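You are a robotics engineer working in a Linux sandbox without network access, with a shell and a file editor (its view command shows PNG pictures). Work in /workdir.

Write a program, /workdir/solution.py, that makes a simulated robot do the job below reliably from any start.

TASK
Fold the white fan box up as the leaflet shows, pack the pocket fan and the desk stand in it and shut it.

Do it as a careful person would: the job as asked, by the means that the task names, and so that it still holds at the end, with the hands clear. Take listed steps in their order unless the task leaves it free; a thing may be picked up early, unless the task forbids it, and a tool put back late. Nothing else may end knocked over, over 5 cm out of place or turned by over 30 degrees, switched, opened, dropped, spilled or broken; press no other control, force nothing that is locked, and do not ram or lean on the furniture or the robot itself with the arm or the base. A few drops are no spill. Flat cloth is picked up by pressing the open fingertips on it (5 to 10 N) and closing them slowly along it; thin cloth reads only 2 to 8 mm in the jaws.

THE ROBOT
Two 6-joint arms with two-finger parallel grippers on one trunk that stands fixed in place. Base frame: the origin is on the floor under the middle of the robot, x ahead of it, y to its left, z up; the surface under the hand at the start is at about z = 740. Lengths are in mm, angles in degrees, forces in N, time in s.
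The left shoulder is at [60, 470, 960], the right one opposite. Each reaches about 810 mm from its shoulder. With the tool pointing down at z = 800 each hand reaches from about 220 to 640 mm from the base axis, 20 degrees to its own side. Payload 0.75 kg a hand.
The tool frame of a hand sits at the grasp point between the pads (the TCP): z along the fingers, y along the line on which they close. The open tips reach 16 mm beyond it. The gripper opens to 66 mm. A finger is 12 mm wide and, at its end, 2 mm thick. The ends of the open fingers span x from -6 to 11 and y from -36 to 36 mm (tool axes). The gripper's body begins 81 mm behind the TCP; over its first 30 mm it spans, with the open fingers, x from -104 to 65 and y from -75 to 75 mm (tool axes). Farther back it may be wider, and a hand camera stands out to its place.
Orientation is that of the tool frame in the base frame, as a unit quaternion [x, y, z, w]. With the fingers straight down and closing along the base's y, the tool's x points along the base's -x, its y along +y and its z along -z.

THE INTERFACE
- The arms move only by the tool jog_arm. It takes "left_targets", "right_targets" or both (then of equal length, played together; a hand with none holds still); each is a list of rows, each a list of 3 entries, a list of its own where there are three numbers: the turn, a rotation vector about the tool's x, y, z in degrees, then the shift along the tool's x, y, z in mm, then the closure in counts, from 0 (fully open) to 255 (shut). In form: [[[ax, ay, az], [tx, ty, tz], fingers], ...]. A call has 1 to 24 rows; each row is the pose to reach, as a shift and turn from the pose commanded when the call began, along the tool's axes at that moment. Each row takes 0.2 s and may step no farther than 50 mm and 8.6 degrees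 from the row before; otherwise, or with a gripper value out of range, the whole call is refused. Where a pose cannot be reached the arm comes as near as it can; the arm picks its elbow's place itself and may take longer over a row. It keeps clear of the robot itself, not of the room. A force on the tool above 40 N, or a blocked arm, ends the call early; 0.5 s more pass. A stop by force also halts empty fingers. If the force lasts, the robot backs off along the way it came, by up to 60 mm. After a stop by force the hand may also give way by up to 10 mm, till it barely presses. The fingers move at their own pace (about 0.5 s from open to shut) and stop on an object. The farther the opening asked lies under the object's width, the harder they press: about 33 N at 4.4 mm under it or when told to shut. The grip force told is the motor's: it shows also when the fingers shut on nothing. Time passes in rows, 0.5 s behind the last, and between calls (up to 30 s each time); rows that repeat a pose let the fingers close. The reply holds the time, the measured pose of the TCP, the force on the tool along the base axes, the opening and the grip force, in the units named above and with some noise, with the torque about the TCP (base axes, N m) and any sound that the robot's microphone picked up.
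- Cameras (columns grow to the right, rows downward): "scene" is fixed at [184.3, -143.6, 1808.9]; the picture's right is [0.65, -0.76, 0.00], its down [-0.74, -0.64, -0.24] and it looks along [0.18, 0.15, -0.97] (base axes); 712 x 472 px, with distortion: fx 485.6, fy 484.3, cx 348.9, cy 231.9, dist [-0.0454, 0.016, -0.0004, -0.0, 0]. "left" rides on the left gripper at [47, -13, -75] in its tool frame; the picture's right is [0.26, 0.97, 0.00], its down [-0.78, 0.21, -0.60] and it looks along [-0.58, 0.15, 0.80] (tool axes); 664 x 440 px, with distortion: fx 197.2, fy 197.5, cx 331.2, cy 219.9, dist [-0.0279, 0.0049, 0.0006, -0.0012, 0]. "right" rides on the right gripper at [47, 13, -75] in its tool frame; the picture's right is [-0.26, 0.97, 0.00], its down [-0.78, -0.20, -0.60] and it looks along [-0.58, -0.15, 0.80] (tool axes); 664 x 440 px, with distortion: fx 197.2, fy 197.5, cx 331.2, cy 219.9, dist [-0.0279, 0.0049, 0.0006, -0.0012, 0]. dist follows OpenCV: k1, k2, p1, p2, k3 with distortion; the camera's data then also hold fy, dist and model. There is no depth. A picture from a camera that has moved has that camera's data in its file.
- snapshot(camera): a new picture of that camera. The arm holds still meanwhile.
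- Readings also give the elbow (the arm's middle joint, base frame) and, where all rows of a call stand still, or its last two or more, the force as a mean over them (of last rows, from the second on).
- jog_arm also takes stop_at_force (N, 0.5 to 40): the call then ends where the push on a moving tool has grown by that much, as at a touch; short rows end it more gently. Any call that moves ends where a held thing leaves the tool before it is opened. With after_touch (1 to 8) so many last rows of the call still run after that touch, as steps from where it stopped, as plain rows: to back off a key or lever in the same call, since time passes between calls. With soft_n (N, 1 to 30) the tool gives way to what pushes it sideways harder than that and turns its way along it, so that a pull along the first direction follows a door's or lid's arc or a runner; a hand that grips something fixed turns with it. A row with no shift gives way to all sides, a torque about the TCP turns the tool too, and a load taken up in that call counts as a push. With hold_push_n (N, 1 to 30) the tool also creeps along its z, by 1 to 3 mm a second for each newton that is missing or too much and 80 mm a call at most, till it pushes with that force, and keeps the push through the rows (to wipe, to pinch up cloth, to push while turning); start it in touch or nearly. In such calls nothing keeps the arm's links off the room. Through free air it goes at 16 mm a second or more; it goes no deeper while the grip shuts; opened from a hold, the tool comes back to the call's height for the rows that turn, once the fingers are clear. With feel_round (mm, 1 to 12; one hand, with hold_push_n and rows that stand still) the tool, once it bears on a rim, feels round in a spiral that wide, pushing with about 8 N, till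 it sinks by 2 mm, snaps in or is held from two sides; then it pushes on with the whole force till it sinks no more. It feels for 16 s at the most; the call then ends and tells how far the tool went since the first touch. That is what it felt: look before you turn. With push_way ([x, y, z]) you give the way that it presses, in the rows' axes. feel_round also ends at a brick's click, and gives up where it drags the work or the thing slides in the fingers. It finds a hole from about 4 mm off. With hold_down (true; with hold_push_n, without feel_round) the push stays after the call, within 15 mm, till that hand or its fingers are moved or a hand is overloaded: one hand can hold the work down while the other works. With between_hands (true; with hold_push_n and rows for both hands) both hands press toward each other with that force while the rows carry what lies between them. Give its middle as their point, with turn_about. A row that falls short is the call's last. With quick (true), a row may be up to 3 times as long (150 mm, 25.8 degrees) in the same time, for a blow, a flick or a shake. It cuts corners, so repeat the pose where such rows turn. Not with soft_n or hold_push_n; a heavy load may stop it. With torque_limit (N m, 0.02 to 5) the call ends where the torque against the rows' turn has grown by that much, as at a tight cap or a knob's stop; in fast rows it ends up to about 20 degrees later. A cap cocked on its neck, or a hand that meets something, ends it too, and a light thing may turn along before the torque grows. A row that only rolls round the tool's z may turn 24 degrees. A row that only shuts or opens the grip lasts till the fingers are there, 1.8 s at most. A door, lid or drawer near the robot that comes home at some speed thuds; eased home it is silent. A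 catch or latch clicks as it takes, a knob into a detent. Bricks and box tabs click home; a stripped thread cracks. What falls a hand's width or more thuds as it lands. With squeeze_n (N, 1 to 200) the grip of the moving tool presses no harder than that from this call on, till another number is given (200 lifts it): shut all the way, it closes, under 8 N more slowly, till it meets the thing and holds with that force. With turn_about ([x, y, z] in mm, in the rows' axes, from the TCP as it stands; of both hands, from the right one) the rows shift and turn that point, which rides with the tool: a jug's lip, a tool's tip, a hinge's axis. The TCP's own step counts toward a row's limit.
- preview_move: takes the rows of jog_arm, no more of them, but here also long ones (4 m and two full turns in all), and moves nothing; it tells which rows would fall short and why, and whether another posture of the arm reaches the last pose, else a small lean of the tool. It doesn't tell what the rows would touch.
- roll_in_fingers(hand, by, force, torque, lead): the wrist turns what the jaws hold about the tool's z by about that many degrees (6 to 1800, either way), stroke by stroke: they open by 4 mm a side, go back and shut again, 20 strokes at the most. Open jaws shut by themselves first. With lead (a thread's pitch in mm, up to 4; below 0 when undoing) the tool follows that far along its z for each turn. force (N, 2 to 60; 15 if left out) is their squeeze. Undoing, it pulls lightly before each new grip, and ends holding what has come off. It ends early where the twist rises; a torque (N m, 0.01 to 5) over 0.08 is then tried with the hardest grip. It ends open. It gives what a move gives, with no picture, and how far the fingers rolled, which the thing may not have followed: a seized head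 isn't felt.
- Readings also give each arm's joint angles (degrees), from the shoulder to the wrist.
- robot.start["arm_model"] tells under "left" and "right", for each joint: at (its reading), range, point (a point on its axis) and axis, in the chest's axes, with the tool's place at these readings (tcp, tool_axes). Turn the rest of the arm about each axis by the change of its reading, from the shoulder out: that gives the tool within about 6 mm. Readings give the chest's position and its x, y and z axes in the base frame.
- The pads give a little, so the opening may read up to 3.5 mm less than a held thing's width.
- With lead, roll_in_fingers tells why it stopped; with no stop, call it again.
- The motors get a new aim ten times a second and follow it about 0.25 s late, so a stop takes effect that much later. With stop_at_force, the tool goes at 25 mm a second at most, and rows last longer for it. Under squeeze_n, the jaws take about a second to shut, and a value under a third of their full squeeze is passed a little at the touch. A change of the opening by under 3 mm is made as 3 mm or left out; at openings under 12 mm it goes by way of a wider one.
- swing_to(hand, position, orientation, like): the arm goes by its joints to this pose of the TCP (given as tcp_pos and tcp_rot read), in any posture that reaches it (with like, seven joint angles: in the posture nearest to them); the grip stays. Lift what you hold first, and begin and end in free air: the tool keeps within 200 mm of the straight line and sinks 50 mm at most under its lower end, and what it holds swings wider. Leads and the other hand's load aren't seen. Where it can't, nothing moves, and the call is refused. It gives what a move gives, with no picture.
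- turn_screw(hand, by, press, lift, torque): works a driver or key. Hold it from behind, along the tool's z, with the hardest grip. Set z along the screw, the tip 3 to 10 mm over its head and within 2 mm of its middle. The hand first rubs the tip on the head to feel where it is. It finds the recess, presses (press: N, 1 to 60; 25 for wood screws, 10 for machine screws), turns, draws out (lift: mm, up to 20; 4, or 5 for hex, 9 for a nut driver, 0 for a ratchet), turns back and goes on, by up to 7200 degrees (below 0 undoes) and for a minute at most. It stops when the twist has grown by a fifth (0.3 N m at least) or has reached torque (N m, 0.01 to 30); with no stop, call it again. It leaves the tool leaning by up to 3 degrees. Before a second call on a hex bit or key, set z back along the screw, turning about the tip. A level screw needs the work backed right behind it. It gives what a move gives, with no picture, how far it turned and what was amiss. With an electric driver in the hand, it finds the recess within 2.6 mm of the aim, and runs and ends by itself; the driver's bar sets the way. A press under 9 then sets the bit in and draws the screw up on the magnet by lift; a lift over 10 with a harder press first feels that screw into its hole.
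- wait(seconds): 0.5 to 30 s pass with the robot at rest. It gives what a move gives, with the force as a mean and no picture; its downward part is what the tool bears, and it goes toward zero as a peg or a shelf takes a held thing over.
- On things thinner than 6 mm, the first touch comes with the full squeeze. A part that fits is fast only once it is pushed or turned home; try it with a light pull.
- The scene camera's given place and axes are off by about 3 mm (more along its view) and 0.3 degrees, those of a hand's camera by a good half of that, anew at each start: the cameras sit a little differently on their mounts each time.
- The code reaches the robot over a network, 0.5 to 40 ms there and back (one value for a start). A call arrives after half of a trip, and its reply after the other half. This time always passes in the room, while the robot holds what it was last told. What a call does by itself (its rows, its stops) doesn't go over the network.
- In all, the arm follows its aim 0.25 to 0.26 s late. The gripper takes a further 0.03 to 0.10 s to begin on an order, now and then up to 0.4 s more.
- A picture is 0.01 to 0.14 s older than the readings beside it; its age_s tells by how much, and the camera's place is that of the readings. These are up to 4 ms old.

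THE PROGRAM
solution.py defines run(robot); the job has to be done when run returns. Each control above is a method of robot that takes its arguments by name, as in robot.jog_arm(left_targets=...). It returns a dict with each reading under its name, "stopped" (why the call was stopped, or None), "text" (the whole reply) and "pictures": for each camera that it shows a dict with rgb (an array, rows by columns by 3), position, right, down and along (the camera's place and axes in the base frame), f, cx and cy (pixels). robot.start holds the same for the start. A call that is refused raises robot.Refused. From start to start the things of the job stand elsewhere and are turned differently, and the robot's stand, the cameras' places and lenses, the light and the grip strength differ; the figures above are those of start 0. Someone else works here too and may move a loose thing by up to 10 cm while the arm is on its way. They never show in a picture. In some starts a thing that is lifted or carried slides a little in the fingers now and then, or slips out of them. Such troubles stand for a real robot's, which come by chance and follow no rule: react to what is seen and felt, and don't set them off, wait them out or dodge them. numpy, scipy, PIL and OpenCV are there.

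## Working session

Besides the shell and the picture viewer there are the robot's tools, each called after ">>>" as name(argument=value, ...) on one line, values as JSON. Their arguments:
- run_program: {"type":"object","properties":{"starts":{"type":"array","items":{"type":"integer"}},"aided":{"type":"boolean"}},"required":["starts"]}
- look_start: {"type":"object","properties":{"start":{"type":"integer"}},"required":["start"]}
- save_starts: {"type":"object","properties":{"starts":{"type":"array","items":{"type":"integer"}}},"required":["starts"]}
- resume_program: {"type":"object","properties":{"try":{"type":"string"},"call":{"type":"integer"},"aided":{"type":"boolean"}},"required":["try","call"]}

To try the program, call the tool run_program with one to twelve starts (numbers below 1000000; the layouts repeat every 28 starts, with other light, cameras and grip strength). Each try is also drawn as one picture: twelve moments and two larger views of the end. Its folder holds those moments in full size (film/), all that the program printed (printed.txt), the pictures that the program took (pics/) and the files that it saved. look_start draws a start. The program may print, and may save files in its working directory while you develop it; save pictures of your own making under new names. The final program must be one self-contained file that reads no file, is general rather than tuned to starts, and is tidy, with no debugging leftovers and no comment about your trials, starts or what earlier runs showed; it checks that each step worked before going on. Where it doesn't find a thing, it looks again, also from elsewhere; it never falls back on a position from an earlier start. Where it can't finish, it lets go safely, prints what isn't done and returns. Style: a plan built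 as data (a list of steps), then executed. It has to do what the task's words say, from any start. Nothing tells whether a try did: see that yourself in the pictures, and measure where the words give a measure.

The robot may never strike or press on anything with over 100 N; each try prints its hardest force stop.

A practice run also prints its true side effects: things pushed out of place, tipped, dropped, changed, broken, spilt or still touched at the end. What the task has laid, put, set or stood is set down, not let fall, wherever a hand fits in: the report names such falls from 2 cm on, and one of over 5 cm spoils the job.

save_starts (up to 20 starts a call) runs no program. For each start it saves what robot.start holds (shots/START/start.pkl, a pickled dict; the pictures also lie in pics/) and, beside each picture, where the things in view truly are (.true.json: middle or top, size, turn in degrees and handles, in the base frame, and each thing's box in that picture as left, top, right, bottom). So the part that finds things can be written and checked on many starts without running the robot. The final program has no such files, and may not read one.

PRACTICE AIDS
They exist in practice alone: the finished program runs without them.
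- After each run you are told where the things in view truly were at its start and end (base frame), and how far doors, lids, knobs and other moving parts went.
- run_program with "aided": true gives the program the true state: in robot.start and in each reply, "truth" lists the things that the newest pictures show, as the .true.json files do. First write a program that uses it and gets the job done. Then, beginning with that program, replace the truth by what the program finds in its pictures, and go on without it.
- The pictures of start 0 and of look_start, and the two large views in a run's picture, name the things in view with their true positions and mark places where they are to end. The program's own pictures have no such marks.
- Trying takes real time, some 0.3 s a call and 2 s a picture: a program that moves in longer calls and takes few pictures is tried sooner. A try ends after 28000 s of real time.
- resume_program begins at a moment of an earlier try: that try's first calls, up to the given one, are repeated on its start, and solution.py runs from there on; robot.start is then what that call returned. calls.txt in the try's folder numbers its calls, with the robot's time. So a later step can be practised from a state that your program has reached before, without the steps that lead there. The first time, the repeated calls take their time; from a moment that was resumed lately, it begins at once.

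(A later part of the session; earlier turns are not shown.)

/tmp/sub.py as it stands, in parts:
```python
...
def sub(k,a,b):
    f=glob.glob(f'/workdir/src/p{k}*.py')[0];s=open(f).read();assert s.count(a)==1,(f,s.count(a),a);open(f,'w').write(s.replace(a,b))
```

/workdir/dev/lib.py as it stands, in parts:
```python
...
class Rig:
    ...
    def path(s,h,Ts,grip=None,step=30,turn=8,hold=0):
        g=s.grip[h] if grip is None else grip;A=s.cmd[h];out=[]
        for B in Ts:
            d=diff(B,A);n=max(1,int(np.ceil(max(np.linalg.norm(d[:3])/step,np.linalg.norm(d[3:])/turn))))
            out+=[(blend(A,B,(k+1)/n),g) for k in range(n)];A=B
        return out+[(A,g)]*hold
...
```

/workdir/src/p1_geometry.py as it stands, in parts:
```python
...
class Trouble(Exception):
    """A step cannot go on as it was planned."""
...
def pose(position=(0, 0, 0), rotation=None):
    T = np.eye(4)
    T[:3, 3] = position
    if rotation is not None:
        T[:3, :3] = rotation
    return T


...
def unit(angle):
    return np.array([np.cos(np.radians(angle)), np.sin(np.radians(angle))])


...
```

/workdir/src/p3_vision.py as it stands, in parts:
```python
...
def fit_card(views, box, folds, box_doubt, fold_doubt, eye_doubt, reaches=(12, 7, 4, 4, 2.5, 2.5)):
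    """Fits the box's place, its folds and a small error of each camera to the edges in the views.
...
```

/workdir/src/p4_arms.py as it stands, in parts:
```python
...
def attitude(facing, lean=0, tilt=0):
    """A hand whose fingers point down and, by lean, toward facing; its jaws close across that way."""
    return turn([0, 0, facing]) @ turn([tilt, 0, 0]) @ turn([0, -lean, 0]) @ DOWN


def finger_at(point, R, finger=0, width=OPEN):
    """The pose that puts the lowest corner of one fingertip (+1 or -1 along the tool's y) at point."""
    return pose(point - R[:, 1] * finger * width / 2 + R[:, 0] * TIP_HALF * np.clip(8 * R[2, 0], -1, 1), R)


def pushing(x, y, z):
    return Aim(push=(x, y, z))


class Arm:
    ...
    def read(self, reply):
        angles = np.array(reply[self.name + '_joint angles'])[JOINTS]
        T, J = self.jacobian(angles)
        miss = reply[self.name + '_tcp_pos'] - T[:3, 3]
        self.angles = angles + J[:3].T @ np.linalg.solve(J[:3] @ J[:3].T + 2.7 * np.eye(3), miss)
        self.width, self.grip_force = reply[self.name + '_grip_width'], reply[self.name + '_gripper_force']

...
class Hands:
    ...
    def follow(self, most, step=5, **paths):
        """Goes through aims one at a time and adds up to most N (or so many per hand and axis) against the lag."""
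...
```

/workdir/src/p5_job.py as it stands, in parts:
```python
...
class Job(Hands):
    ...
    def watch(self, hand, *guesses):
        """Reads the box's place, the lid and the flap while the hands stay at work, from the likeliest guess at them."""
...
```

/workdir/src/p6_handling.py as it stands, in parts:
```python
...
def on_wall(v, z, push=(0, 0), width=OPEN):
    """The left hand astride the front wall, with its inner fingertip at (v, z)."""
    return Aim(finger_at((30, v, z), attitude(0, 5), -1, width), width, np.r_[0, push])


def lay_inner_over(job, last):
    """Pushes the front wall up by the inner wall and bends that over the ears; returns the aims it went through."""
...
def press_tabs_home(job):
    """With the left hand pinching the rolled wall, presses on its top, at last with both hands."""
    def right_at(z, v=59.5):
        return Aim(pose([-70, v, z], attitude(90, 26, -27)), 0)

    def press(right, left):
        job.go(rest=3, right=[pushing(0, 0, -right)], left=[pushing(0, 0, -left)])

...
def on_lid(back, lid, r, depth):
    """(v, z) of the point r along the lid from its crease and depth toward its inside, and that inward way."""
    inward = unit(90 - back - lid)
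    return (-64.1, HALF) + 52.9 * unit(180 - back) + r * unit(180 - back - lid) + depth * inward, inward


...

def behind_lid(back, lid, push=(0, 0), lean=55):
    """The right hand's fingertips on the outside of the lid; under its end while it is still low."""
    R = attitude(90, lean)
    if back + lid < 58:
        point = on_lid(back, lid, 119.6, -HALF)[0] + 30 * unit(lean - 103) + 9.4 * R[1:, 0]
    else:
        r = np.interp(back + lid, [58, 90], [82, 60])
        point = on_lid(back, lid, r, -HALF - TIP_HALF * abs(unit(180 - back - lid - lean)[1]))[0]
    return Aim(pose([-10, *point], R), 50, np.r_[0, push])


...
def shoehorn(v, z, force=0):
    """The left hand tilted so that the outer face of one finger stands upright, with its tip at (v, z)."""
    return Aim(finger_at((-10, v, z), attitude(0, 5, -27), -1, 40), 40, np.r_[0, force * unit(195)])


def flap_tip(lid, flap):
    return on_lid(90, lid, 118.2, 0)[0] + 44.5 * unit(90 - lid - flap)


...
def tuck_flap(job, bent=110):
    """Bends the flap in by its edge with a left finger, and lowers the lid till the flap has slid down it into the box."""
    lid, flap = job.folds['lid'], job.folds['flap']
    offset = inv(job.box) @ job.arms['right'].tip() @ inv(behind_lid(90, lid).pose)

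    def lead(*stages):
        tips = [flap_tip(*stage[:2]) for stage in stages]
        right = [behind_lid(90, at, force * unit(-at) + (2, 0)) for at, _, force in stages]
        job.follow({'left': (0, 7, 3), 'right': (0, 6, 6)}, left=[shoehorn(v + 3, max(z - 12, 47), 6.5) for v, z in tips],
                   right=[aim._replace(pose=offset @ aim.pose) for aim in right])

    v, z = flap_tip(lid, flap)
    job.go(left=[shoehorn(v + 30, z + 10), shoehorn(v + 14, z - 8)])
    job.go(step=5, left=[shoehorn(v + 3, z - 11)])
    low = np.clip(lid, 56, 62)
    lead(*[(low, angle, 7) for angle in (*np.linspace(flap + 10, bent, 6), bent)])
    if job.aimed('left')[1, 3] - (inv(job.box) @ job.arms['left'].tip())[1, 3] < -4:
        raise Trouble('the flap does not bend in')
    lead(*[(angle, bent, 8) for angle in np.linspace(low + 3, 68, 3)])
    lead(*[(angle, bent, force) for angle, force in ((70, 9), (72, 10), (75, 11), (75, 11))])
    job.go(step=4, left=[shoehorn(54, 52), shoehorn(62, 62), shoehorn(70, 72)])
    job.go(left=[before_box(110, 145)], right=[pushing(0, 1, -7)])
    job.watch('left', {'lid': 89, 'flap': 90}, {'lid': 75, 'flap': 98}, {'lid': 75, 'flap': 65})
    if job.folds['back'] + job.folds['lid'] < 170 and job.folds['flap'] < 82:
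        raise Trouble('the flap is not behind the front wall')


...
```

```bash
cd /workdir; cp -r src dev/src_098; cat dev/sub.py; python3 - <<'E'
import sys;sys.path.insert(0,'dev')
from sub import sub
# tabs
sub(6,'''    def right_at(z, v=59.5):
        return Aim(pose([-70, v, z], attitude(90, 26, -27)), 0)
''','''    def right_at(z, v):
        return Aim(pose([-70, v, z], attitude(90, 26, -27)), 0)
''')
sub(6,'''    job.go(right=[right_at(80, -10), right_at(76)])
    job.go(step=6, right=[right_at(66), right_at(59)])
    for forces in ((10, 8), (18, 16), (24, 21), (27, 25), (29, 27), (29, 27), (29, 27)):
        if job.clicks == clicks:
            press(*forces)
    if job.clicks == clicks:
        raise Trouble('the tabs did not click home')
''','''    job.go(right=[right_at(80, -10)])
    for v in (57, 54, 60):
        job.go(right=[right_at(76, v)])
        job.go(step=6, right=[right_at(66, v), right_at(59, v)])
        for forces in ((10, 8), (18, 16), (24, 21), (27, 25), (29, 27), (29, 27), (29, 27)):
            if job.clicks == clicks:
                press(*forces)
        if job.clicks > clicks:
            break
        press(10, 8)
        job.go(step=6, left=[pushing(0, 0, 0)], right=[pushing(0, 0, 0), right_at(76, v)])
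    else:
        raise Trouble('the tabs did not click home')
''')
# corner pose
sub(6,'''def before_box(v, z):''','''def astride_corner(lid, push, tilt=45, clear=0):
    """The right hand with one fingertip on the lid and the other behind the back wall, so that the box cannot slide back."""
    r = (OPEN * unit(tilt)[0] - HALF - clear + HALF * unit(lid)[0]) / unit(lid)[1]
    return Aim(finger_at((-10, *on_lid(90, lid, r, -HALF)[0]), attitude(0, 0, tilt), 1), OPEN, np.r_[0, push])


def before_box(v, z):''')
sub(6,'''    job.follow(5, 8, right=[behind_lid(90, a, 5.5 * unit(-a)) for a in np.linspace(max(lid, 8), last, 6)])
    job.go(rest=1, left=[pushing(0, 0, -18)], right=[pushing(0, 1.5, -5.5)])
''','''    job.follow(5, 8, right=[behind_lid(90, a, 5.5 * unit(-a), np.interp(a, [8, last], [55, 28]))
                            for a in np.linspace(max(lid, 8), last, 6)])
    job.go(step=8, rest=2, right=[astride_corner(last, (3, -5), 28, 9), astride_corner(last, (3, -5), 45, 6),
                                  astride_corner(last, (7, -5))])
    job.go(rest=1, left=[pushing(0, 0, -18)], right=[pushing(0, 1.5, -5.5)])
''')
sub(6,"@ inv(behind_lid(90, lid).pose)\n","@ inv(astride_corner(lid, (0, 0)).pose)\n")
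sub(6,"right = [behind_lid(90, at, force * unit(-at) + (2, 0)) for","right = [astride_corner(at, force * unit(-at) + (2, 0)) for")
sub(6,'''    lead(*[(angle, bent, 8) for angle in np.linspace(low + 3, 68, 3)])
''','''    lead(*[(angle, bent, 8) for angle in np.linspace(low + 3, 68, 3)])
    if job.arms['left'].lag()[2] < -9:
        raise Trouble('the finger that guides the flap stands on the front wall')
''')
sub(6,'''        job.go(right=[behind_lid(90, 50)])
    job.go(step=4, right=[behind_lid(90, 92, (0, -8), 45)])
    job.go(rest=3, right=[pushing(0, 0, -16)])
''','''        job.go(right=[astride_corner(50, (0, 0), 10, 10)])
    job.go(step=4, swing=4, right=[astride_corner(92, (0, -8), 10, 10)])
    job.go(rest=3, right=[pushing(0, 0, -18)])
''')
sub(5,"{'back': 1.5, 'lid': 8, 'flap': 8}","{'lid': 8, 'flap': 8}")
E
dev/go "resume='097_start4 093_start7 093_start2',first=20"
```

```text
import glob
def sub(k,a,b):
    f=glob.glob(f'/workdir/src/p{k}*.py')[0];s=open(f).read();assert s.count(a)==1,(f,s.count(a),a);open(f,'w').write(s.replace(a,b))
097_start4 582
093_start7 647
093_start2 611
```

>>> resume_program(try="097_start4", call=582, aided=true)

```text
start 4: the program ran to its end; ended at 1062 s after 111 calls; force stops 0; side effects: none; picture: runs/099_start4/film.png
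truly, at the start (base frame, mm): white fan box middle [406.0, 70.0, 741.0], turned 172.0 degrees; pocket fan middle [342.0, 328.0, 751.0], turned 158.0 degrees; white fan box inside top [406.0, 68.0, 743.0], turned 172.0 degrees; desk stand middle [384.0, -337.0, 748.0], turned 35.0 degrees; white fan box lid middle [383.0, -105.0, 741.0], turned to -0.0 degrees (shut 90.0, open 0.0); white fan box lid flap middle [373.0, -185.0, 741.0], turned to -0.0 degrees (shut 90.0, open 0.0); white fan box inner wall middle [426.0, 219.0, 741.0], turned to -0.0 degrees (shut 90.0, open 0.0); white fan box right lid wing middle [243.0, -89.0, 741.0], turned to 0.0 degrees (shut 90.0, open 0.0); white fan box back wall middle [395.0, -20.0, 741.0], turned to -0.0 degrees (shut 90.0, open 0.0); white fan box wall top middle [422.0, 190.0, 741.0], turned to -0.0 degrees (shut 90.0, open 0.0); white fan box right back ear middle [243.0, 1.0, 741.0], turned to 0.0 degrees (shut 90.0, open 0.0); white fan box front wall middle [418.0, 160.0, 741.0], turned to -0.0 degrees (shut 90.0, open 0.0); white fan box left lid wing middle [523.0, -126.0, 741.0], turned to 0.0 degrees (shut 90.0, open 0.0); white fan box left front ear middle [570.0, 139.0, 741.0], turned to -0.0 degrees (shut 90.0, open 0.0); white fan box right side middle [255.0, 90.0, 741.0], turned to 0.0 degrees (shut 90.0, open 0.0); white fan box left back ear middle [546.0, -39.0, 741.0], turned to 0.0 degrees (shut 90.0, open 0.0)
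truly, at the end (base frame, mm): white fan box middle [405.0, 39.0, 741.0], turned -173.0 degrees; white fan box wall top middle [398.0, 100.0, 795.0], turned to 87.0 degrees (shut 90.0, open 0.0); white fan box front wall middle [398.0, 103.0, 768.0], turned to 89.5 degrees (shut 90.0, open 0.0); white fan box inner wall middle [399.0, 96.0, 769.0], turned to 92.2 degrees (shut 90.0, open 0.0); white fan box lid flap middle [399.0, 91.0, 766.0], turned to 84.4 degrees (shut 90.0, open 0.0); white fan box right back ear middle [316.0, -33.0, 768.0], turned to 89.8 degrees (shut 90.0, open 0.0); white fan box lid middle [406.0, 32.0, 791.0], turned to 95.3 degrees (shut 90.0, open 0.0); white fan box right side middle [280.0, 24.0, 768.0], turned to 89.8 degrees (shut 90.0, open 0.0); white fan box right lid wing middle [288.0, 20.0, 772.0], turned to 98.4 degrees (shut 90.0, open 0.0); white fan box back wall middle [413.0, -26.0, 768.0], turned to 87.8 degrees (shut 90.0, open 0.0)
truly, parts that move: white fan box lid turns from 90 (shut) to 0 (open) degrees: -0 at the start, -0.4 to 95.4 on the way, 95.3 at the end; white fan box lid flap turns from 90 (shut) to 0 (open) degrees: -0 at the start, -0 to 102.7 on the way, 84.4 at the end; white fan box inner wall turns from 90 (shut) to 0 (open) degrees: -0 at the start, -0 to 132.7 on the way, 92.2 at the end; white fan box right lid wing turns from 90 (shut) to 0 (open) degrees: 0 at the start, 0 to 170.6 on the way, 98.4 at the end; white fan box back wall turns from 90 (shut) to 0 (open) degrees: -0 at the start, -0.1 to 91 on the way, 87.8 at the end; white fan box wall top turns from 90 (shut) to 0 (open) degrees: -0 at the start, -0 to 92.8 on the way, 87 at the end; white fan box right back ear turns from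 90 (shut) to 0 (open) degrees: 0 at the start, 0 to 104.9 on the way, 89.8 at the end; white fan box front wall turns from 90 (shut) to 0 (open) degrees: -0 at the start, -0.1 to 90.6 on the way, 89.5 at the end
```

```bash
cd /workdir; W=200 dev/w 099_start4 594 700 | grep -v "^[0-9]* let_go" | head -40
```

```text
## runs/099_start4
594 tip_lid_over:542 r:-9.3,-23.1,95.9 e0.7,-0.9,-1.5 w50 p-2,6,-4 F-7,-8,3 |411,32,10 lid=46
595 tip_lid_over:542 r:-9.7,-16.5,88.1 e0.3,-1.0,-1.3 w50 p-2,5,-5 F-8,-8,3 |411,32,10 lid=56
596 tip_lid_over:544 r:-10.8,-41.3,77.2 e-0.8,0.9,14.0 w64 p-0,7,-5 F-15,-17,22 |414,34,11 lid=43 flap=52 Nbe=105 Fbe=104
597 tip_lid_over:546 l:-7.1,63.3,56.4 e2.9,2.7,-2.3 w30 p0,0,-18 F-3,4,20 r:-10.6,-41.4,77.1 e-0.6,0.8,13.9 w64 p-0,1,-6 F-16,-15,22 |414,34,11
598 tip_lid_over:547 l:-7.6,110.6,146.0 e2.4,0.6,1.0 w30 p0,0,0 F0,-0,-6 |417,37,11 Nbe=103
600 watch left 413.7,36.6,11.0 d 7.5,3.1,1.2 n184 s0.58 err -3.3,-0.4,-0.0 back*=90/91 lid*=56/43 flap*=51/52 Fbe=94/103 Nfe=83/90 Nbe=91/103
601 tuck_flap:565 l:-5.5,109.2,91.7 e1.4,0.9,0.9 w39 p0,0,0 F-2,4,2 |417,37,11
602 tuck_flap:566 l:-4.0,98.2,89.8 e2.9,0.9,2.1 w39 p0,0,0 F-4,4,2 |417,37,11
603 lead:561 l:-6.6,90.3,82.4 e0.3,-4.2,3.2 w39 p0,-6,-2 F-3,5,2 r:-15.9,-41.7,77.7 e-0.1,1.0,0.7 w66 p-0,6,-6 F3,0,-1 |417,39,11 Nbe=93 Fbe=94
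604 lead:561 l:-7.3,87.8,74.9 e-0.4,-2.6,2.1 w39 p0,-5,-3 F-2,5,3 r:-16.0,-41.0,78.4 e-0.1,1.7,1.3 w66 p-0,6,-6 F4,1,-1 |416,40,11 Nbe=91
605 lead:561 l:-7.7,84.1,67.4 e-0.8,-1.3,0.3 w39 p0,-4,-3 F-3,5,2 r:-16.1,-41.1,78.3 e-0.3,1.6,1.2 w66 p-0,5,-6 F7,2,-0 |416,40,11
606 lead:561 l:-7.1,78.6,62.5 e-0.2,-0.8,0.1 w39 p0,-4,-3 F-3,4,3 r:-16.4,-41.2,78.0 e-0.6,1.5,0.9 w66 p-0,5,-7 F5,3,-0 |416,40,11
607 lead:561 l:-5.9,74.3,57.3 e1.0,1.5,-1.5 w39 p0,-4,-3 F-4,9,2 r:-16.5,-43.4,77.1 e-0.7,-0.7,0.1 w66 p-0,4,-7 F-3,-3,2 |416,40,11 lid=46 flap=55 back=87
608 lead:561 l:-3.1,69.9,54.0 e3.8,4.3,-2.4 w40 p0,-4,-3 F-4,10,1 r:-13.5,-46.8,77.9 e2.3,-4.0,0.9 w66 p-0,4,-7 F-3,-5,4 |419,41,11 lid=48 flap=62 back=84
609 lead:561 l:-2.3,68.9,54.4 e4.6,3.3,-2.0 w40 p0,-5,-2 F-5,12,1 r:-12.9,-47.2,78.2 e3.0,-4.5,1.2 w66 p-0,6,-7 F-1,-6,3 |420,41,11
610 lead:561 l:-1.3,69.9,50.1 e5.6,3.2,-0.6 w40 p0,-6,-2 F1,4,3 r:-12.5,-46.4,76.5 e3.4,-3.7,2.9 w66 p-0,6,-7 F-7,-9,10 |420,42,11 lid=51 back=83
611 lead:561 l:-1.1,70.8,43.1 e5.7,3.1,1.1 w40 p0,-7,-2 F1,4,2 r:-12.1,-45.1,74.7 e3.8,-2.5,5.8 w66 p-0,7,-8 F-6,-10,16 |420,42,11 lid=53 flap=67
612 lead:561 l:-1.1,72.1,37.6 e5.8,4.1,-0.6 w39 p0,-8,-2 F1,6,3 r:-11.3,-44.6,72.4 e4.7,-2.1,7.8 w66 p-0,7,-10 F-10,-12,19 |420,42,11 flap=70
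613 lead:561 l:-0.9,72.2,37.0 e6.1,4.3,-1.1 w39 p0,-6,-2 F1,6,2 r:-10.9,-44.0,72.1 e5.1,-1.6,9.3 w66 p-0,5,-8 F-7,-9,20 |420,42,11
614 lead:561 l:-0.1,72.8,36.7 e6.8,5.1,-1.5 w39 p0,-8,-1 F-2,10,1 r:-10.4,-43.9,71.4 e5.6,-1.5,10.4 w66 p-0,6,-12 F-7,-11,22 |421,42,11
615 lead:561 l:0.4,72.5,36.6 e7.3,5.3,-1.5 w39 p0,-9,-1 F-3,13,0 r:-10.0,-45.5,70.5 e6.0,-3.1,12.1 w66 p-0,6,-17 F-9,-14,28 |421,43,11 lid=57 flap=67 back=81
616 lead:561 l:1.1,72.0,37.0 e8.0,4.9,-1.2 w38 p0,-11,-0 F-5,17,-1 r:-9.7,-45.7,70.4 e6.3,-3.4,12.0 w66 p-0,7,-17 F-10,-13,30 |421,43,11 Fbe=92
617 tuck_flap:575 l:-4.7,93.1,59.7 e2.2,5.1,-3.4 w40 p0,0,0 F3,-3,-5 |420,45,12 lid=65 flap=8 back=84 Nbe=89 Fbe=89
618 tuck_flap:576 l:-9.9,109.5,146.0 e0.1,-0.5,1.0 w41 p0,0,0 F-0,-1,-5 r:-13.0,-45.1,54.3 e3.0,-2.8,-4.1 w66 p-0,1,-7 F2,1,4 |420,45,12 flap=24 back=86
620 watch left 418.2,43.9,11.7 d 5.9,6.4,0.7 n226 s0.73 err -1.8,-1.1,-0.3 back*=90/86 lid*=62/64 flap*=59/24 Fbe=94/89 Nfe=83/90
620 !! trouble tuck_flap:579 the flap is not behind the front wall
626 survey:83 l:1.5,110.6,171.0 e1.5,0.6,1.0 w66 p0,0,0 F-5,5,0 r:-0.5,-269.9,168.9 e-0.5,0.1,-1.1 w66 p0,0,0 F-8,-2,-0 |419,65,8
629 survey  412.4,61.6,7.9 d -2.1,18.4,-3.8 n365 s0.59 err -6.6,-3.4,-0.1 back*=50/50 lid*=37/35 flap=59/24 Fw=101/98 Nfe=84/90
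630 drag:45 l:2.3,60.9,146.7 e2.3,0.1,2.8 w66 p0,0,0 F-4,7,-0 |419,65,8
631 glance left 413.6,63.0,7.7 d 1.4,1.3,-0.2 n56 s0.80 err -5.4,-2.0,-0.3
632 drag:47 l:0.2,60.4,81.9 e0.2,-0.4,3.0 w32 p0,0,0 F-0,-0,3 |419,65,8
633 drag:48 l:0.9,60.9,36.7 e0.9,0.1,2.8 w32 p0,0,0 F1,-1,2 |419,65,8
634 drag:49 l:1.0,60.9,36.3 e1.0,0.1,2.4 w9 p0,0,0 F-1,2,6 |419,65,8 lid=35 inner=92
635 drag:51 l:3.2,61.0,36.7 e3.2,0.2,2.8 w9 p0,0,0 F-5,8,0 |403,33,7
636 drag:52 l:3.2,60.2,37.2 e3.2,-0.6,3.3 w32 p0,0,0 F-3,8,2 |403,32,7 rim=87
637 drag:53 l:1.0,60.6,110.4 e1.0,-0.2,0.4 w32 p0,0,0 F2,-2,-5 |403,32,7
638 survey:83 l:1.2,109.5,171.2 e1.2,-0.5,1.2 w64 p0,0,0 F2,-3,0 r:-3.9,-107.5,170.7 e-3.9,2.5,0.7 w66 p0,0,0 F-5,-3,0 |403,32,7
641 survey  395.5,26.6,6.3 d 0.2,-3.5,0.3 n8 s0.02 err -7.5,-5.4,-0.7 back=56/51 flap=59/25 Fbe=95/90 Fw=101/98 Nfe=85/90 Nbe=96/90
642 hold:9 l:-10.4,61.6,169.7 e-0.5,1.0,1.0 w64 p0,0,0 F0,-0,3 |403,33,7
```

```bash
cd /workdir; W=200 dev/w 099_start4 651 690 | grep -v "^[0-9]* let_go" | awk 'NR%2==1 || /watch|survey/' | head -24
```

```text
## runs/099_start4
652 tip_lid_over:542 r:-10.5,-20.8,96.4 e-0.5,1.1,-0.6 w50 p1,2,-3 F-7,-5,3 |403,32,7 back=85
654 tip_lid_over:542 r:-9.7,-15.5,88.4 e0.3,-0.0,-1.0 w50 p1,1,-3 F-7,-6,3 |403,32,7 lid=57
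656 tip_lid_over:546 l:-8.3,60.7,59.1 e1.7,0.1,0.3 w30 p0,0,-18 F-0,-0,20 r:-13.3,-38.5,62.6 e-3.3,3.6,-0.6 w66 p-0,2,-6 F-1,-1,4 |403,32,7
659 watch left 400.2,31.0,6.7 d 2.6,3.5,-0.4 n227 s0.64 err -2.8,-1.0,-0.3 back*=90/90 lid*=55/56 flap*=54/24 Fbe=95/90 Fw=101/98 Nfe=85/90 Nbe=96/90
661 tuck_flap:566 l:-4.7,96.6,89.3 e2.2,0.6,2.4 w39 p0,0,0 F-4,6,2 |403,32,7
663 lead:561 l:-1.3,94.7,71.6 e5.6,5.4,0.3 w39 p-0,-7,-2 F-6,11,3 r:-13.1,-44.0,61.6 e2.6,-1.7,0.2 w66 p-0,6,-6 F-7,-9,9 |406,33,6 lid=58 flap=46
665 lead:561 l:2.4,86.2,61.0 e9.3,7.5,-0.9 w39 p0,-11,-2 F-5,15,-0 r:-10.3,-46.0,62.7 e5.4,-3.7,1.3 w66 p0,7,-6 F-5,-12,10 |409,34,6 flap=67
667 lead:561 l:3.3,70.2,56.7 e10.2,4.6,0.3 w39 p0,-13,-2 F-3,12,-1 r:-9.4,-43.9,66.2 e6.3,-1.6,4.8 w66 p0,10,-7 F-1,-9,11 |410,34,6 lid=49 flap=98 back=90
669 lead:561 l:1.5,71.4,51.2 e8.4,4.8,0.6 w40 p-0,-6,-2 F3,3,1 r:-9.8,-43.8,62.6 e5.9,-1.5,4.6 w66 p-0,6,-7 F-4,-7,11 |410,34,6 lid=57 flap=98 back=88
671 lead:561 l:1.7,72.6,38.8 e8.6,4.6,0.6 w40 p0,-9,-2 F2,4,0 r:-9.0,-42.4,56.8 e6.8,-0.1,7.8 w66 p-0,6,-11 F-0,-6,17 |410,34,6 lid=64
673 lead:561 l:1.7,72.8,37.6 e8.6,5.1,-0.5 w40 p0,-8,-2 F-1,8,-2 r:-8.8,-41.3,56.1 e7.0,1.0,10.8 w66 p-0,5,-12 F-1,-7,24 |410,35,6
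675 lead:561 l:1.5,71.9,37.4 e8.4,4.8,-0.8 w39 p0,-11,-1 F-2,10,-3 r:-8.5,-41.2,55.7 e7.3,1.1,13.0 w66 p-0,4,-17 F-2,-8,30 |410,35,6
677 tuck_flap:576 l:-9.6,109.7,146.7 e0.4,-0.3,1.7 w41 p0,0,0 F1,-1,-4 r:-19.9,-44.0,29.7 e-4.2,-1.8,-13.1 w66 p-0,1,-7 F3,2,0 |402,33,7
679 watch left 398.1,29.4,7.3 d -2.3,-1.3,0.7 n384 s0.79 err -3.9,-3.6,0.3 back*=90/88 lid*=89/95 flap*=90/84 Fbe=95/90 Fw=101/98 Nfe=85/90 Nbe=96/90
680 shut_lid:593 r:-13.3,-41.5,46.6 e-3.3,1.5,-1.5 w66 p0,0,-8 F-10,-9,9 |405,39,7 lid=93 flap=87 back=90
682 shut_lid:595 |405,39,7
684 shut_lid:599 |405,39,7
685 survey:83 l:2.0,110.6,171.7 e2.0,0.6,1.7 w66 p0,0,0 F-3,5,1 r:0.6,-270.0,169.0 e0.6,0.0,-1.0 w66 p0,0,0 F9,2,-1 |405,39,7
688 survey  398.1,35.7,6.5 d 0.7,6.2,-0.9 n499 s0.77 err -6.9,-3.3,-0.5 back*=94/88 lid*=84/95 Fs=93/90 Fbe=95/90 Fw=101/98 Ns=97/90 Nbe=96/90
```

```bash
cd /workdir; for r in 093_start7 093_start14; do grep -E " lead:| tuck_flap:" runs/$r/out.txt | sed -E 's/ \. (lead|tuck_flap):[0-9]+//; s/ w[0-9]+//g; s/\| ([0-9]+),([-0-9]+),74[123],/|\1,\2,/' | cut -c1-170 | awk 'NR>3'; echo; done
```

```text
668 l:-6.7,88.9,70.2 e0.2,-0.2,-0.9 p-0,-6,-2 F-3,7,2 r:-7.2,-20.2,87.2 e0.5,0.9,-0.1 p0,6,-6 F1,-2,6 |400,37,11 flap=70
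669 l:-6.6,85.1,65.6 e0.3,0.9,-0.4 p-0,-6,-1 F-5,9,3 r:-7.2,-20.2,87.1 e0.5,0.9,-0.1 p0,5,-6 F1,-3,7 |400,37,11 flap=78
670 l:-6.4,79.5,60.8 e0.6,1.0,-1.0 p-0,-6,-1 F-4,8,2 r:-7.2,-20.2,87.1 e0.5,1.0,-0.1 p0,5,-6 F-0,-3,8 |400,37,11 flap=87
671 l:-6.3,73.1,57.2 e0.6,0.9,-1.4 p-0,-7,-1 F-5,10,0 r:-7.1,-20.3,87.2 e0.6,0.9,-0.0 p0,5,-6 F-0,-3,9 |401,37,11 flap=97
672 l:-6.1,65.8,54.8 e0.8,0.1,-1.6 p-0,-7,-1 F-5,11,-2 r:-6.8,-20.5,87.5 e0.9,0.6,0.3 p0,5,-6 F-1,-3,10 |401,37,11 flap=107
673 l:-6.1,65.3,54.9 e0.8,-0.3,-1.4 p-0,-7,-0 F-6,11,-1 r:-6.8,-20.6,87.6 e0.9,0.6,0.4 p0,4,-6 F-1,-4,10 |401,37,11
674 l:-5.7,65.7,50.7 e1.2,-1.0,0.1 p-0,-6,-2 F0,3,1 r:-6.3,-19.1,86.3 e1.4,0.4,1.5 p0,6,-7 F-7,-7,9 |401,37,11 lid=57 flap=109
675 l:-5.7,67.7,41.5 e1.1,-0.0,-0.5 p-0,-6,-2 F0,1,1 r:-6.2,-17.0,82.7 e1.5,0.1,1.5 p0,5,-8 F-7,-7,10 |401,37,11 lid=62
676 l:-6.1,68.8,36.0 e0.8,0.8,-2.2 p-0,-6,-2 F1,1,0 r:-6.4,-15.4,79.6 e1.3,-0.4,2.2 p0,5,-8 F-7,-9,13 |401,37,11 lid=65
677 l:-6.1,68.8,35.7 e0.8,0.9,-2.5 p-0,-6,-2 F1,2,0 r:-6.1,-14.9,77.6 e1.6,-0.7,2.1 p0,5,-8 F-6,-7,12 |401,37,11 lid=68
678 l:-6.3,68.8,35.6 e0.6,1.1,-2.6 p-0,-7,-1 F-3,7,-1 r:-6.5,-13.6,74.7 e1.2,-0.2,1.0 p0,5,-10 F-7,-7,13 |401,37,11 lid=71
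679 l:-4.9,67.6,36.2 e2.0,0.5,-2.0 p-0,-7,-0 F-3,10,-1 r:-6.0,-13.2,71.9 e1.6,-0.8,0.9 p0,5,-12 F-9,-9,15 |401,37,11 lid=75 Nbe=90
680 l:-4.7,68.1,36.0 e2.2,0.9,-2.2 p-0,-7,0 F-6,11,-1 r:-6.0,-13.2,71.5 e1.6,-0.8,0.5 p0,5,-12 F-3,-6,14 |402,37,11
681 l:-7.8,86.6,62.0 e-0.9,-1.3,-1.1 p0,0,0 F4,-6,-5 |400,39,12 back=87 lid=90 flap=90 Fbe=90 fan@[390  20 754]-1 stand@[442  65 751]11
682 l:-9.6,109.1,145.5 e0.4,-0.9,0.5 p0,0,0 F1,-1,-4 r:-11.6,-11.3,61.9 e-3.9,1.0,-9.1 p0,1,-7 F-5,-3,3 |400,39,12
684 !! trouble tuck_flap:558 the flap is not behind the front wall

630 l:-6.5,89.2,62.2 e0.4,-0.6,0.1 p-0,-6,-2 F-4,8,2 r:-8.7,-16.8,85.8 e0.2,1.7,-1.0 p0,5,-6 F-4,-5,6 |397,34,10 flap=74 lid=60
631 l:-6.6,84.3,57.9 e0.3,-0.4,0.1 p-0,-6,-2 F-5,10,1 r:-8.5,-16.7,85.8 e0.3,1.8,-1.0 p0,5,-5 F-4,-5,6 |397,35,10 flap=82
632 l:-6.9,78.8,54.0 e-0.0,-0.3,-0.3 p-0,-6,-2 F-5,9,1 r:-8.5,-16.7,85.8 e0.3,1.8,-1.0 p0,4,-5 F-7,-6,7 |397,35,10 flap=91
633 l:-6.8,72.9,51.0 e0.1,-0.2,-0.8 p-0,-5,-2 F-5,10,0 r:-8.4,-16.7,85.8 e0.4,1.8,-1.0 p0,4,-5 F-8,-6,8 |397,35,10 flap=99
634 l:-6.9,67.6,49.4 e0.1,0.8,-0.6 p-0,-5,-2 F-5,9,2 r:-8.3,-16.8,85.8 e0.5,1.7,-1.0 p0,3,-4 F-7,-5,6 |397,35,10 flap=106
635 l:-6.8,67.1,49.5 e0.2,0.4,-0.5 p-0,-6,-2 F-3,11,1 r:-8.2,-16.9,85.9 e0.7,1.6,-0.9 p0,3,-4 F-8,-8,7 |397,35,10
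636 l:-6.0,66.8,44.2 e0.9,-0.7,-0.1 p-0,-6,-2 F2,1,1 r:-8.1,-15.6,83.7 e0.8,1.3,-0.8 p0,6,-7 F-4,-7,8 |397,35,10 flap=108 lid=62
637 l:-6.0,67.4,38.3 e0.9,-0.5,-0.4 p-0,-6,-2 F1,1,1 r:-8.0,-14.6,80.9 e0.8,0.9,-1.2 p0,5,-7 F-6,-7,9 |397,35,10 lid=66
638 l:-6.1,67.9,36.6 e0.8,-0.1,-1.6 p-0,-6,-2 F1,2,0 r:-8.0,-14.1,80.1 e0.9,0.1,0.5 p0,4,-7 F-6,-7,10 |397,35,10
639 l:-6.3,68.3,36.1 e0.6,0.4,-2.1 p-0,-6,-2 F-1,3,-1 r:-8.1,-12.8,76.9 e0.8,0.6,-1.0 p0,5,-8 F-6,-7,10 |398,35,10 lid=70
640 l:-6.1,68.5,35.9 e0.9,0.8,-2.2 p-0,-6,-1 F-2,5,-1 r:-7.8,-11.5,76.3 e1.0,1.1,0.2 p0,5,-9 F-8,-9,13 |398,36,10
641 l:-5.9,67.9,35.9 e1.0,0.7,-2.2 p-0,-7,-0 F-4,10,-2 r:-7.9,-11.1,73.4 e0.9,0.5,0.1 p0,4,-10 F-3,-6,14 |398,36,10 lid=75
642 l:-5.7,68.0,35.9 e1.2,0.8,-2.2 p-0,-7,0 F-5,13,-2 r:-7.7,-11.2,73.3 e1.1,0.3,-0.0 p0,4,-10 F-4,-7,14 |398,36,10
643 l:-6.8,87.6,62.7 e0.1,-0.4,-0.4 p0,0,0 F4,-7,-5 |396,38,10 flap=91 lid=88 back=87 Fbe=89 Nbe=89
644 l:-8.4,109.6,145.5 e1.6,-0.4,0.5 p0,0,0 F-1,0,-7 r:-15.0,-7.9,63.7 e-6.1,3.6,-9.6 p0,1,-7 F-1,-0,3 |396,38,10
646 !! trouble tuck_flap:558 the flap is not behind the front wall
```

```bash
cd /workdir; python3 - <<'E'
import sys;sys.path.insert(0,'dev')
from sub import sub
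new=open('src/p6_handling.py').read();old=open('dev/src_098/p6_handling.py').read()
k='def behind_lid('
open('dev/corner_variant.py','w').write(new[new.index(k):])
open('src/p6_handling.py','w').write(new[:new.index(k)]+old[old.index(k):])
sub(6,'''    lead(*[(angle, bent, 8) for angle in np.linspace(low + 3, 68, 3)])
''','''    lead(*[(angle, bent, 8) for angle in np.linspace(low + 3, 68, 3)])
    if job.arms['left'].lag()[2] < -8:
        raise Trouble('the finger that guides the flap stands on the front wall')
''')
sub(6,"max(z - 12, 47)","max(z - 14, 47)")
sub(6,"shoehorn(v + 14, z - 8)])","shoehorn(v + 14, z - 10)])")
sub(6,"shoehorn(v + 3, z - 11)])","shoehorn(v + 3, z - 13)])")
E
dev/go "resume='097_start4 093_start7 093_start2',first=20"
```

```text
097_start4 582
093_start7 647
093_start2 611
```

>>> resume_program(try="097_start4", call=582, aided=true)

```text
start 4: the program ran to its end; ended at 966 s after 51 calls; force stops 0; side effects: none; picture: runs/100_start4/film.png
truly, at the start (base frame, mm): white fan box middle [406.0, 70.0, 741.0], turned 172.0 degrees; pocket fan middle [342.0, 328.0, 751.0], turned 158.0 degrees; white fan box inside top [406.0, 68.0, 743.0], turned 172.0 degrees; desk stand middle [384.0, -337.0, 748.0], turned 35.0 degrees; white fan box lid middle [383.0, -105.0, 741.0], turned to -0.0 degrees (shut 90.0, open 0.0); white fan box lid flap middle [373.0, -185.0, 741.0], turned to -0.0 degrees (shut 90.0, open 0.0); white fan box inner wall middle [426.0, 219.0, 741.0], turned to -0.0 degrees (shut 90.0, open 0.0); white fan box right lid wing middle [243.0, -89.0, 741.0], turned to 0.0 degrees (shut 90.0, open 0.0); white fan box back wall middle [395.0, -20.0, 741.0], turned to -0.0 degrees (shut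 90.0, open 0.0); white fan box wall top middle [422.0, 190.0, 741.0], turned to -0.0 degrees (shut 90.0, open 0.0); white fan box right back ear middle [243.0, 1.0, 741.0], turned to 0.0 degrees (shut 90.0, open 0.0); white fan box front wall middle [418.0, 160.0, 741.0], turned to -0.0 degrees (shut 90.0, open 0.0); white fan box left lid wing middle [523.0, -126.0, 741.0], turned to 0.0 degrees (shut 90.0, open 0.0); white fan box left front ear middle [570.0, 139.0, 741.0], turned to -0.0 degrees (shut 90.0, open 0.0); white fan box right side middle [255.0, 90.0, 741.0], turned to 0.0 degrees (shut 90.0, open 0.0); white fan box left back ear middle [546.0, -39.0, 741.0], turned to 0.0 degrees (shut 90.0, open 0.0)
truly, at the end (base frame, mm): white fan box middle [410.0, 32.0, 741.0], turned -169.0 degrees; white fan box wall top middle [399.0, 92.0, 795.0], turned to 88.9 degrees (shut 90.0, open 0.0); white fan box front wall middle [399.0, 95.0, 768.0], turned to 89.5 degrees (shut 90.0, open 0.0); white fan box inner wall middle [400.0, 88.0, 769.0], turned to 90.3 degrees (shut 90.0, open 0.0); white fan box lid flap middle [401.0, 84.0, 766.0], turned to 84.4 degrees (shut 90.0, open 0.0); white fan box right back ear middle [326.0, -46.0, 768.0], turned to 89.5 degrees (shut 90.0, open 0.0); white fan box lid middle [412.0, 25.0, 791.0], turned to 95.4 degrees (shut 90.0, open 0.0); white fan box back wall middle [422.0, -32.0, 768.0], turned to 87.8 degrees (shut 90.0, open 0.0); white fan box right side middle [286.0, 8.0, 768.0], turned to 89.8 degrees (shut 90.0, open 0.0)
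truly, parts that move: white fan box lid turns from 90 (shut) to 0 (open) degrees: -0 at the start, -0 to 95.4 on the way, 95.4 at the end; white fan box lid flap turns from 90 (shut) to 0 (open) degrees: -0 at the start, -0 to 105.5 on the way, 84.4 at the end; white fan box inner wall turns from 90 (shut) to 0 (open) degrees: -0 at the start, -0 to 90.3 on the way, 90.3 at the end; white fan box right lid wing turns from 90 (shut) to 0 (open) degrees: 0 at the start, 0 to 99.6 on the way, 98.8 at the end; white fan box back wall turns from 90 (shut) to 0 (open) degrees: -0 at the start, -0 to 90.6 on the way, 87.8 at the end; white fan box wall top turns from 90 (shut) to 0 (open) degrees: -0 at the start, -0 to 89.3 on the way, 88.9 at the end; white fan box right back ear turns from 90 (shut) to 0 (open) degrees: 0 at the start, 0 to 92.1 on the way, 89.5 at the end; white fan box front wall turns from 90 (shut) to 0 (open) degrees: -0 at the start, -0 to 90.4 on the way, 89.5 at the end
```

```bash
cd /workdir; dev/s 100;  grep -E " lead:| tuck_flap:|watch|survey " runs/100_start4/out.txt | sed -E 's/ \. (lead|tuck_flap):[0-9]+//; s/ w[0-9]+//g; s/\| ([0-9]+),([-0-9]+),74[123],/|\1,\2,/' | cut -c1-170 | head -24
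```

```text
## 100_start4 DONE 20@582
599 watch left 407.8,31.0,10.3 d 0.6,-1.5,0.8 n266 s0.83 err -3.2,-1.0,0.3 back*=90/90 lid*=61/58 flap*=45/54 Nfe=83/90
600 l:-5.4,114.5,80.5 e1.6,0.2,0.7 p0,0,0 F-4,4,2 |411,32,10
601 l:-4.8,104.0,77.5 e2.1,0.7,0.7 p0,0,0 F-3,4,3 |411,32,10
602 l:-5.9,96.9,71.5 e1.0,-3.6,2.9 p0,-6,-2 F-3,5,3 r:-10.1,-16.1,86.1 e-0.3,0.2,-0.9 p-0,5,-6 F-2,-4,7 |411,32,10 lid=59 flap=57
603 l:-5.8,94.4,62.7 e1.1,-1.7,1.4 p0,-5,-3 F-4,6,2 r:-10.3,-16.0,85.0 e-0.4,0.3,-2.0 p-0,5,-6 F-4,-3,5 |411,32,10 flap=66
604 l:-5.8,89.1,55.2 e1.1,-1.2,0.2 p0,-5,-3 F-3,6,4 r:-10.4,-16.2,84.6 e-0.5,0.1,-2.3 p-0,5,-5 F-3,-3,4 |411,32,10 lid=61 flap=76
605 l:-5.8,83.5,49.3 e1.1,0.1,-0.6 p0,-4,-3 F-4,8,3 r:-10.5,-16.5,84.1 e-0.6,-0.1,-2.9 p-0,5,-5 F-4,-5,3 |411,32,10 lid=63 flap=85
606 l:-4.6,76.0,47.2 e2.4,0.5,0.9 p0,-4,-3 F-4,9,6 r:-8.7,-17.4,85.2 e1.2,-1.0,-1.7 p-0,5,-4 F-6,-5,3 |413,30,11 flap=92
607 l:-3.5,68.9,44.1 e3.4,1.6,-0.1 p0,-5,-3 F-3,8,2 r:-7.6,-17.6,86.3 e2.3,-1.3,-0.7 p-0,6,-3 F-4,-4,3 |415,28,11 flap=99 fan@[435  13 754]-156 stand@[364  38 751]76
608 l:-3.5,68.7,43.7 e3.4,1.4,-0.5 p0,-5,-3 F-4,7,1 r:-7.6,-17.5,86.3 e2.3,-1.2,-0.7 p-0,6,-3 F-2,-3,3 |415,28,11
609 l:-3.4,67.3,40.8 e3.5,-0.5,2.4 p0,-6,-2 F2,1,3 r:-7.5,-17.2,85.2 e2.4,-2.4,0.8 p-0,5,-7 F-6,-6,10 |415,28,11 flap=101
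610 l:-3.3,67.1,40.1 e3.6,-0.8,1.9 p0,-6,-2 F2,0,3 r:-7.3,-16.7,85.0 e2.5,-2.7,2.1 p-0,6,-8 F-4,-6,11 |415,28,11
611 l:-3.4,67.0,39.3 e3.5,-1.0,1.1 p0,-6,-3 F2,-1,2 r:-7.3,-15.7,84.7 e2.5,-2.5,3.4 p-0,7,-8 F-6,-9,14 |415,28,11 flap=104
612 l:-3.9,67.3,38.9 e3.0,-0.7,0.8 p0,-6,-2 F-2,4,1 r:-7.4,-14.0,81.0 e2.4,-1.6,1.4 p-0,5,-8 F-5,-7,12 |415,28,11 lid=67
613 l:-3.9,67.0,38.9 e3.0,-0.7,0.7 p0,-6,-2 F-3,5,2 r:-7.7,-13.1,78.6 e2.1,-1.5,0.9 p-0,6,-10 F-2,-4,13 |415,28,11 lid=69 flap=106
614 l:-4.1,66.2,38.9 e2.8,-0.9,0.7 p0,-6,-2 F-3,6,3 r:-8.4,-13.8,69.9 e1.4,-3.2,-5.1 p-0,6,-11 F-1,-4,9 |415,28,11 lid=81 flap=103
615 l:-4.2,66.1,38.8 e2.8,-1.1,0.6 p0,-6,-2 F-1,5,2 r:-8.4,-14.1,68.8 e1.4,-3.5,-6.1 p-0,7,-10 F-1,-4,7 |415,28,11 lid=82 flap=101 back=88
616 l:-6.6,88.2,61.8 e0.3,0.2,-1.3 p0,0,0 F4,-5,-5 |410,32,11 lid=84 flap=93 Nbe=89 Fbe=89 fan@[430  17 754]-156 stand@[360  43 751]77
617 l:-8.8,110.1,146.7 e1.2,0.1,1.7 p0,0,0 F1,-2,-6 r:-12.4,-10.5,68.1 e-2.6,0.0,-6.9 p-0,1,-7 F-6,-3,5 |410,32,11
619 watch left 407.0,30.6,10.8 d -0.8,-0.3,0.5 n316 s0.75 err -3.0,-1.4,-0.2 back*=90/87 lid*=80/84 flap*=85/93 Fbe=94/89 Nfe=83/90
628 survey  404.1,27.7,10.7 d -3.5,-2.3,-0.1 n465 s0.77 err -5.9,-4.3,-0.3 back*=89/88 lid*=88/95 Fs=93/90 Fbe=94/90 Ns=95/90
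```

```bash
cd /workdir; python3 - <<'E'
import sys;sys.path.insert(0,'dev')
from sub import sub
sub(5,'''        fits = [fit_card(views, self.box, {**self.folds, **guess}, (3, 3, 1), {'lid': 8, 'flap': 8}, eye_doubt,
                         (25, 15, 8, 4, 2.5, 2.5)) for guess in guesses]''','''        fits = [fit_card(views, self.box, {**self.folds, **guess}, (3, 3, 1), {'flap': 1, **dict.fromkeys(guess, 8)}, eye_doubt,
                         (25, 15, 8, 4, 2.5, 2.5)) for guess in guesses]''')
sub(6,'''    job.folds.update(back=90, lid=last)
    job.watch('left', {})''','''    job.folds['back'] = 90
    job.watch('left', {'lid': last + 1})''')
sub(6,'''    def lead(*stages):
        tips = [flap_tip(*stage[:2]) for stage in stages]
        right = [behind_lid(90, at, force * unit(-at) + (2, 0)) for at, _, force in stages]
        job.follow({'left': (0, 7, 3), 'right': (0, 6, 6)}, left=[shoehorn(v + 3, max(z - 14, 47), 6.5) for v, z in tips],
                   right=[aim._replace(pose=offset @ aim.pose) for aim in right])
''','''    def lead(stages, most=6):
        tips = [flap_tip(at, angle) + (3, np.interp(angle, [flap, bent], [-14, -11])) for at, angle, _ in stages]
        right = [behind_lid(90, at, force * unit(-at) + (2, 0)) for at, _, force in stages]
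        job.follow({'left': (0, 7, 3), 'right': (0, 6, most)}, left=[shoehorn(v, max(z, 47), 6.5) for v, z in tips],
                   right=[aim._replace(pose=offset @ aim.pose) for aim in right])
''')
sub(6,"shoehorn(v + 3, z - 13)])","shoehorn(v + 3, z - 14)])")
sub(6,"lead(*[(low, angle, 7) for angle in (*np.linspace(flap + 10, bent, 6), bent)])","lead([(low, angle, 7.5) for angle in (*np.linspace(flap + 10, bent, 6), bent)], most=0)")
sub(6,"lead(*[(angle, bent, 8) for angle in np.linspace(low + 3, 68, 3)])","lead([(angle, bent, 8) for angle in np.linspace(low + 3, 68, 3)])")
sub(6,"lead(*[(angle, bent, force) for angle, force in ((70, 9), (72, 10), (75, 11), (75, 11))])","lead([(angle, bent, force) for angle, force in ((70, 9), (72, 10), (75, 11), (75, 11))])")
# second roll
sub(6,'''        return on_wall(v, z, force * unit(angle + 75), min(OPEN, 76 - v))

    if job.folds['front'] < 80:
        lay_inner_over(job, 123)
        job.folds['rim'] = 30
''','''        return on_wall(v, z, force * unit(angle + 75), min(OPEN, outer - v))

    outer = 67 if job.folds['rim'] > 20 else 76
    if job.folds['front'] < 80:
        lay_inner_over(job, 123)
        job.folds['rim'] = 30
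''')
sub(6,'''    job.folds.update(front=90, rim=58, inner=121)
    press_tabs_home(job)
''','''    job.folds.update(front=90, rim=58, inner=121)
    try:
        press_tabs_home(job)
    finally:
        job.folds['rim'] = job.folds['rim'] if 'front' in job.fixed else 33
''')
E
dev/go ""
```

```text
(no output)
```

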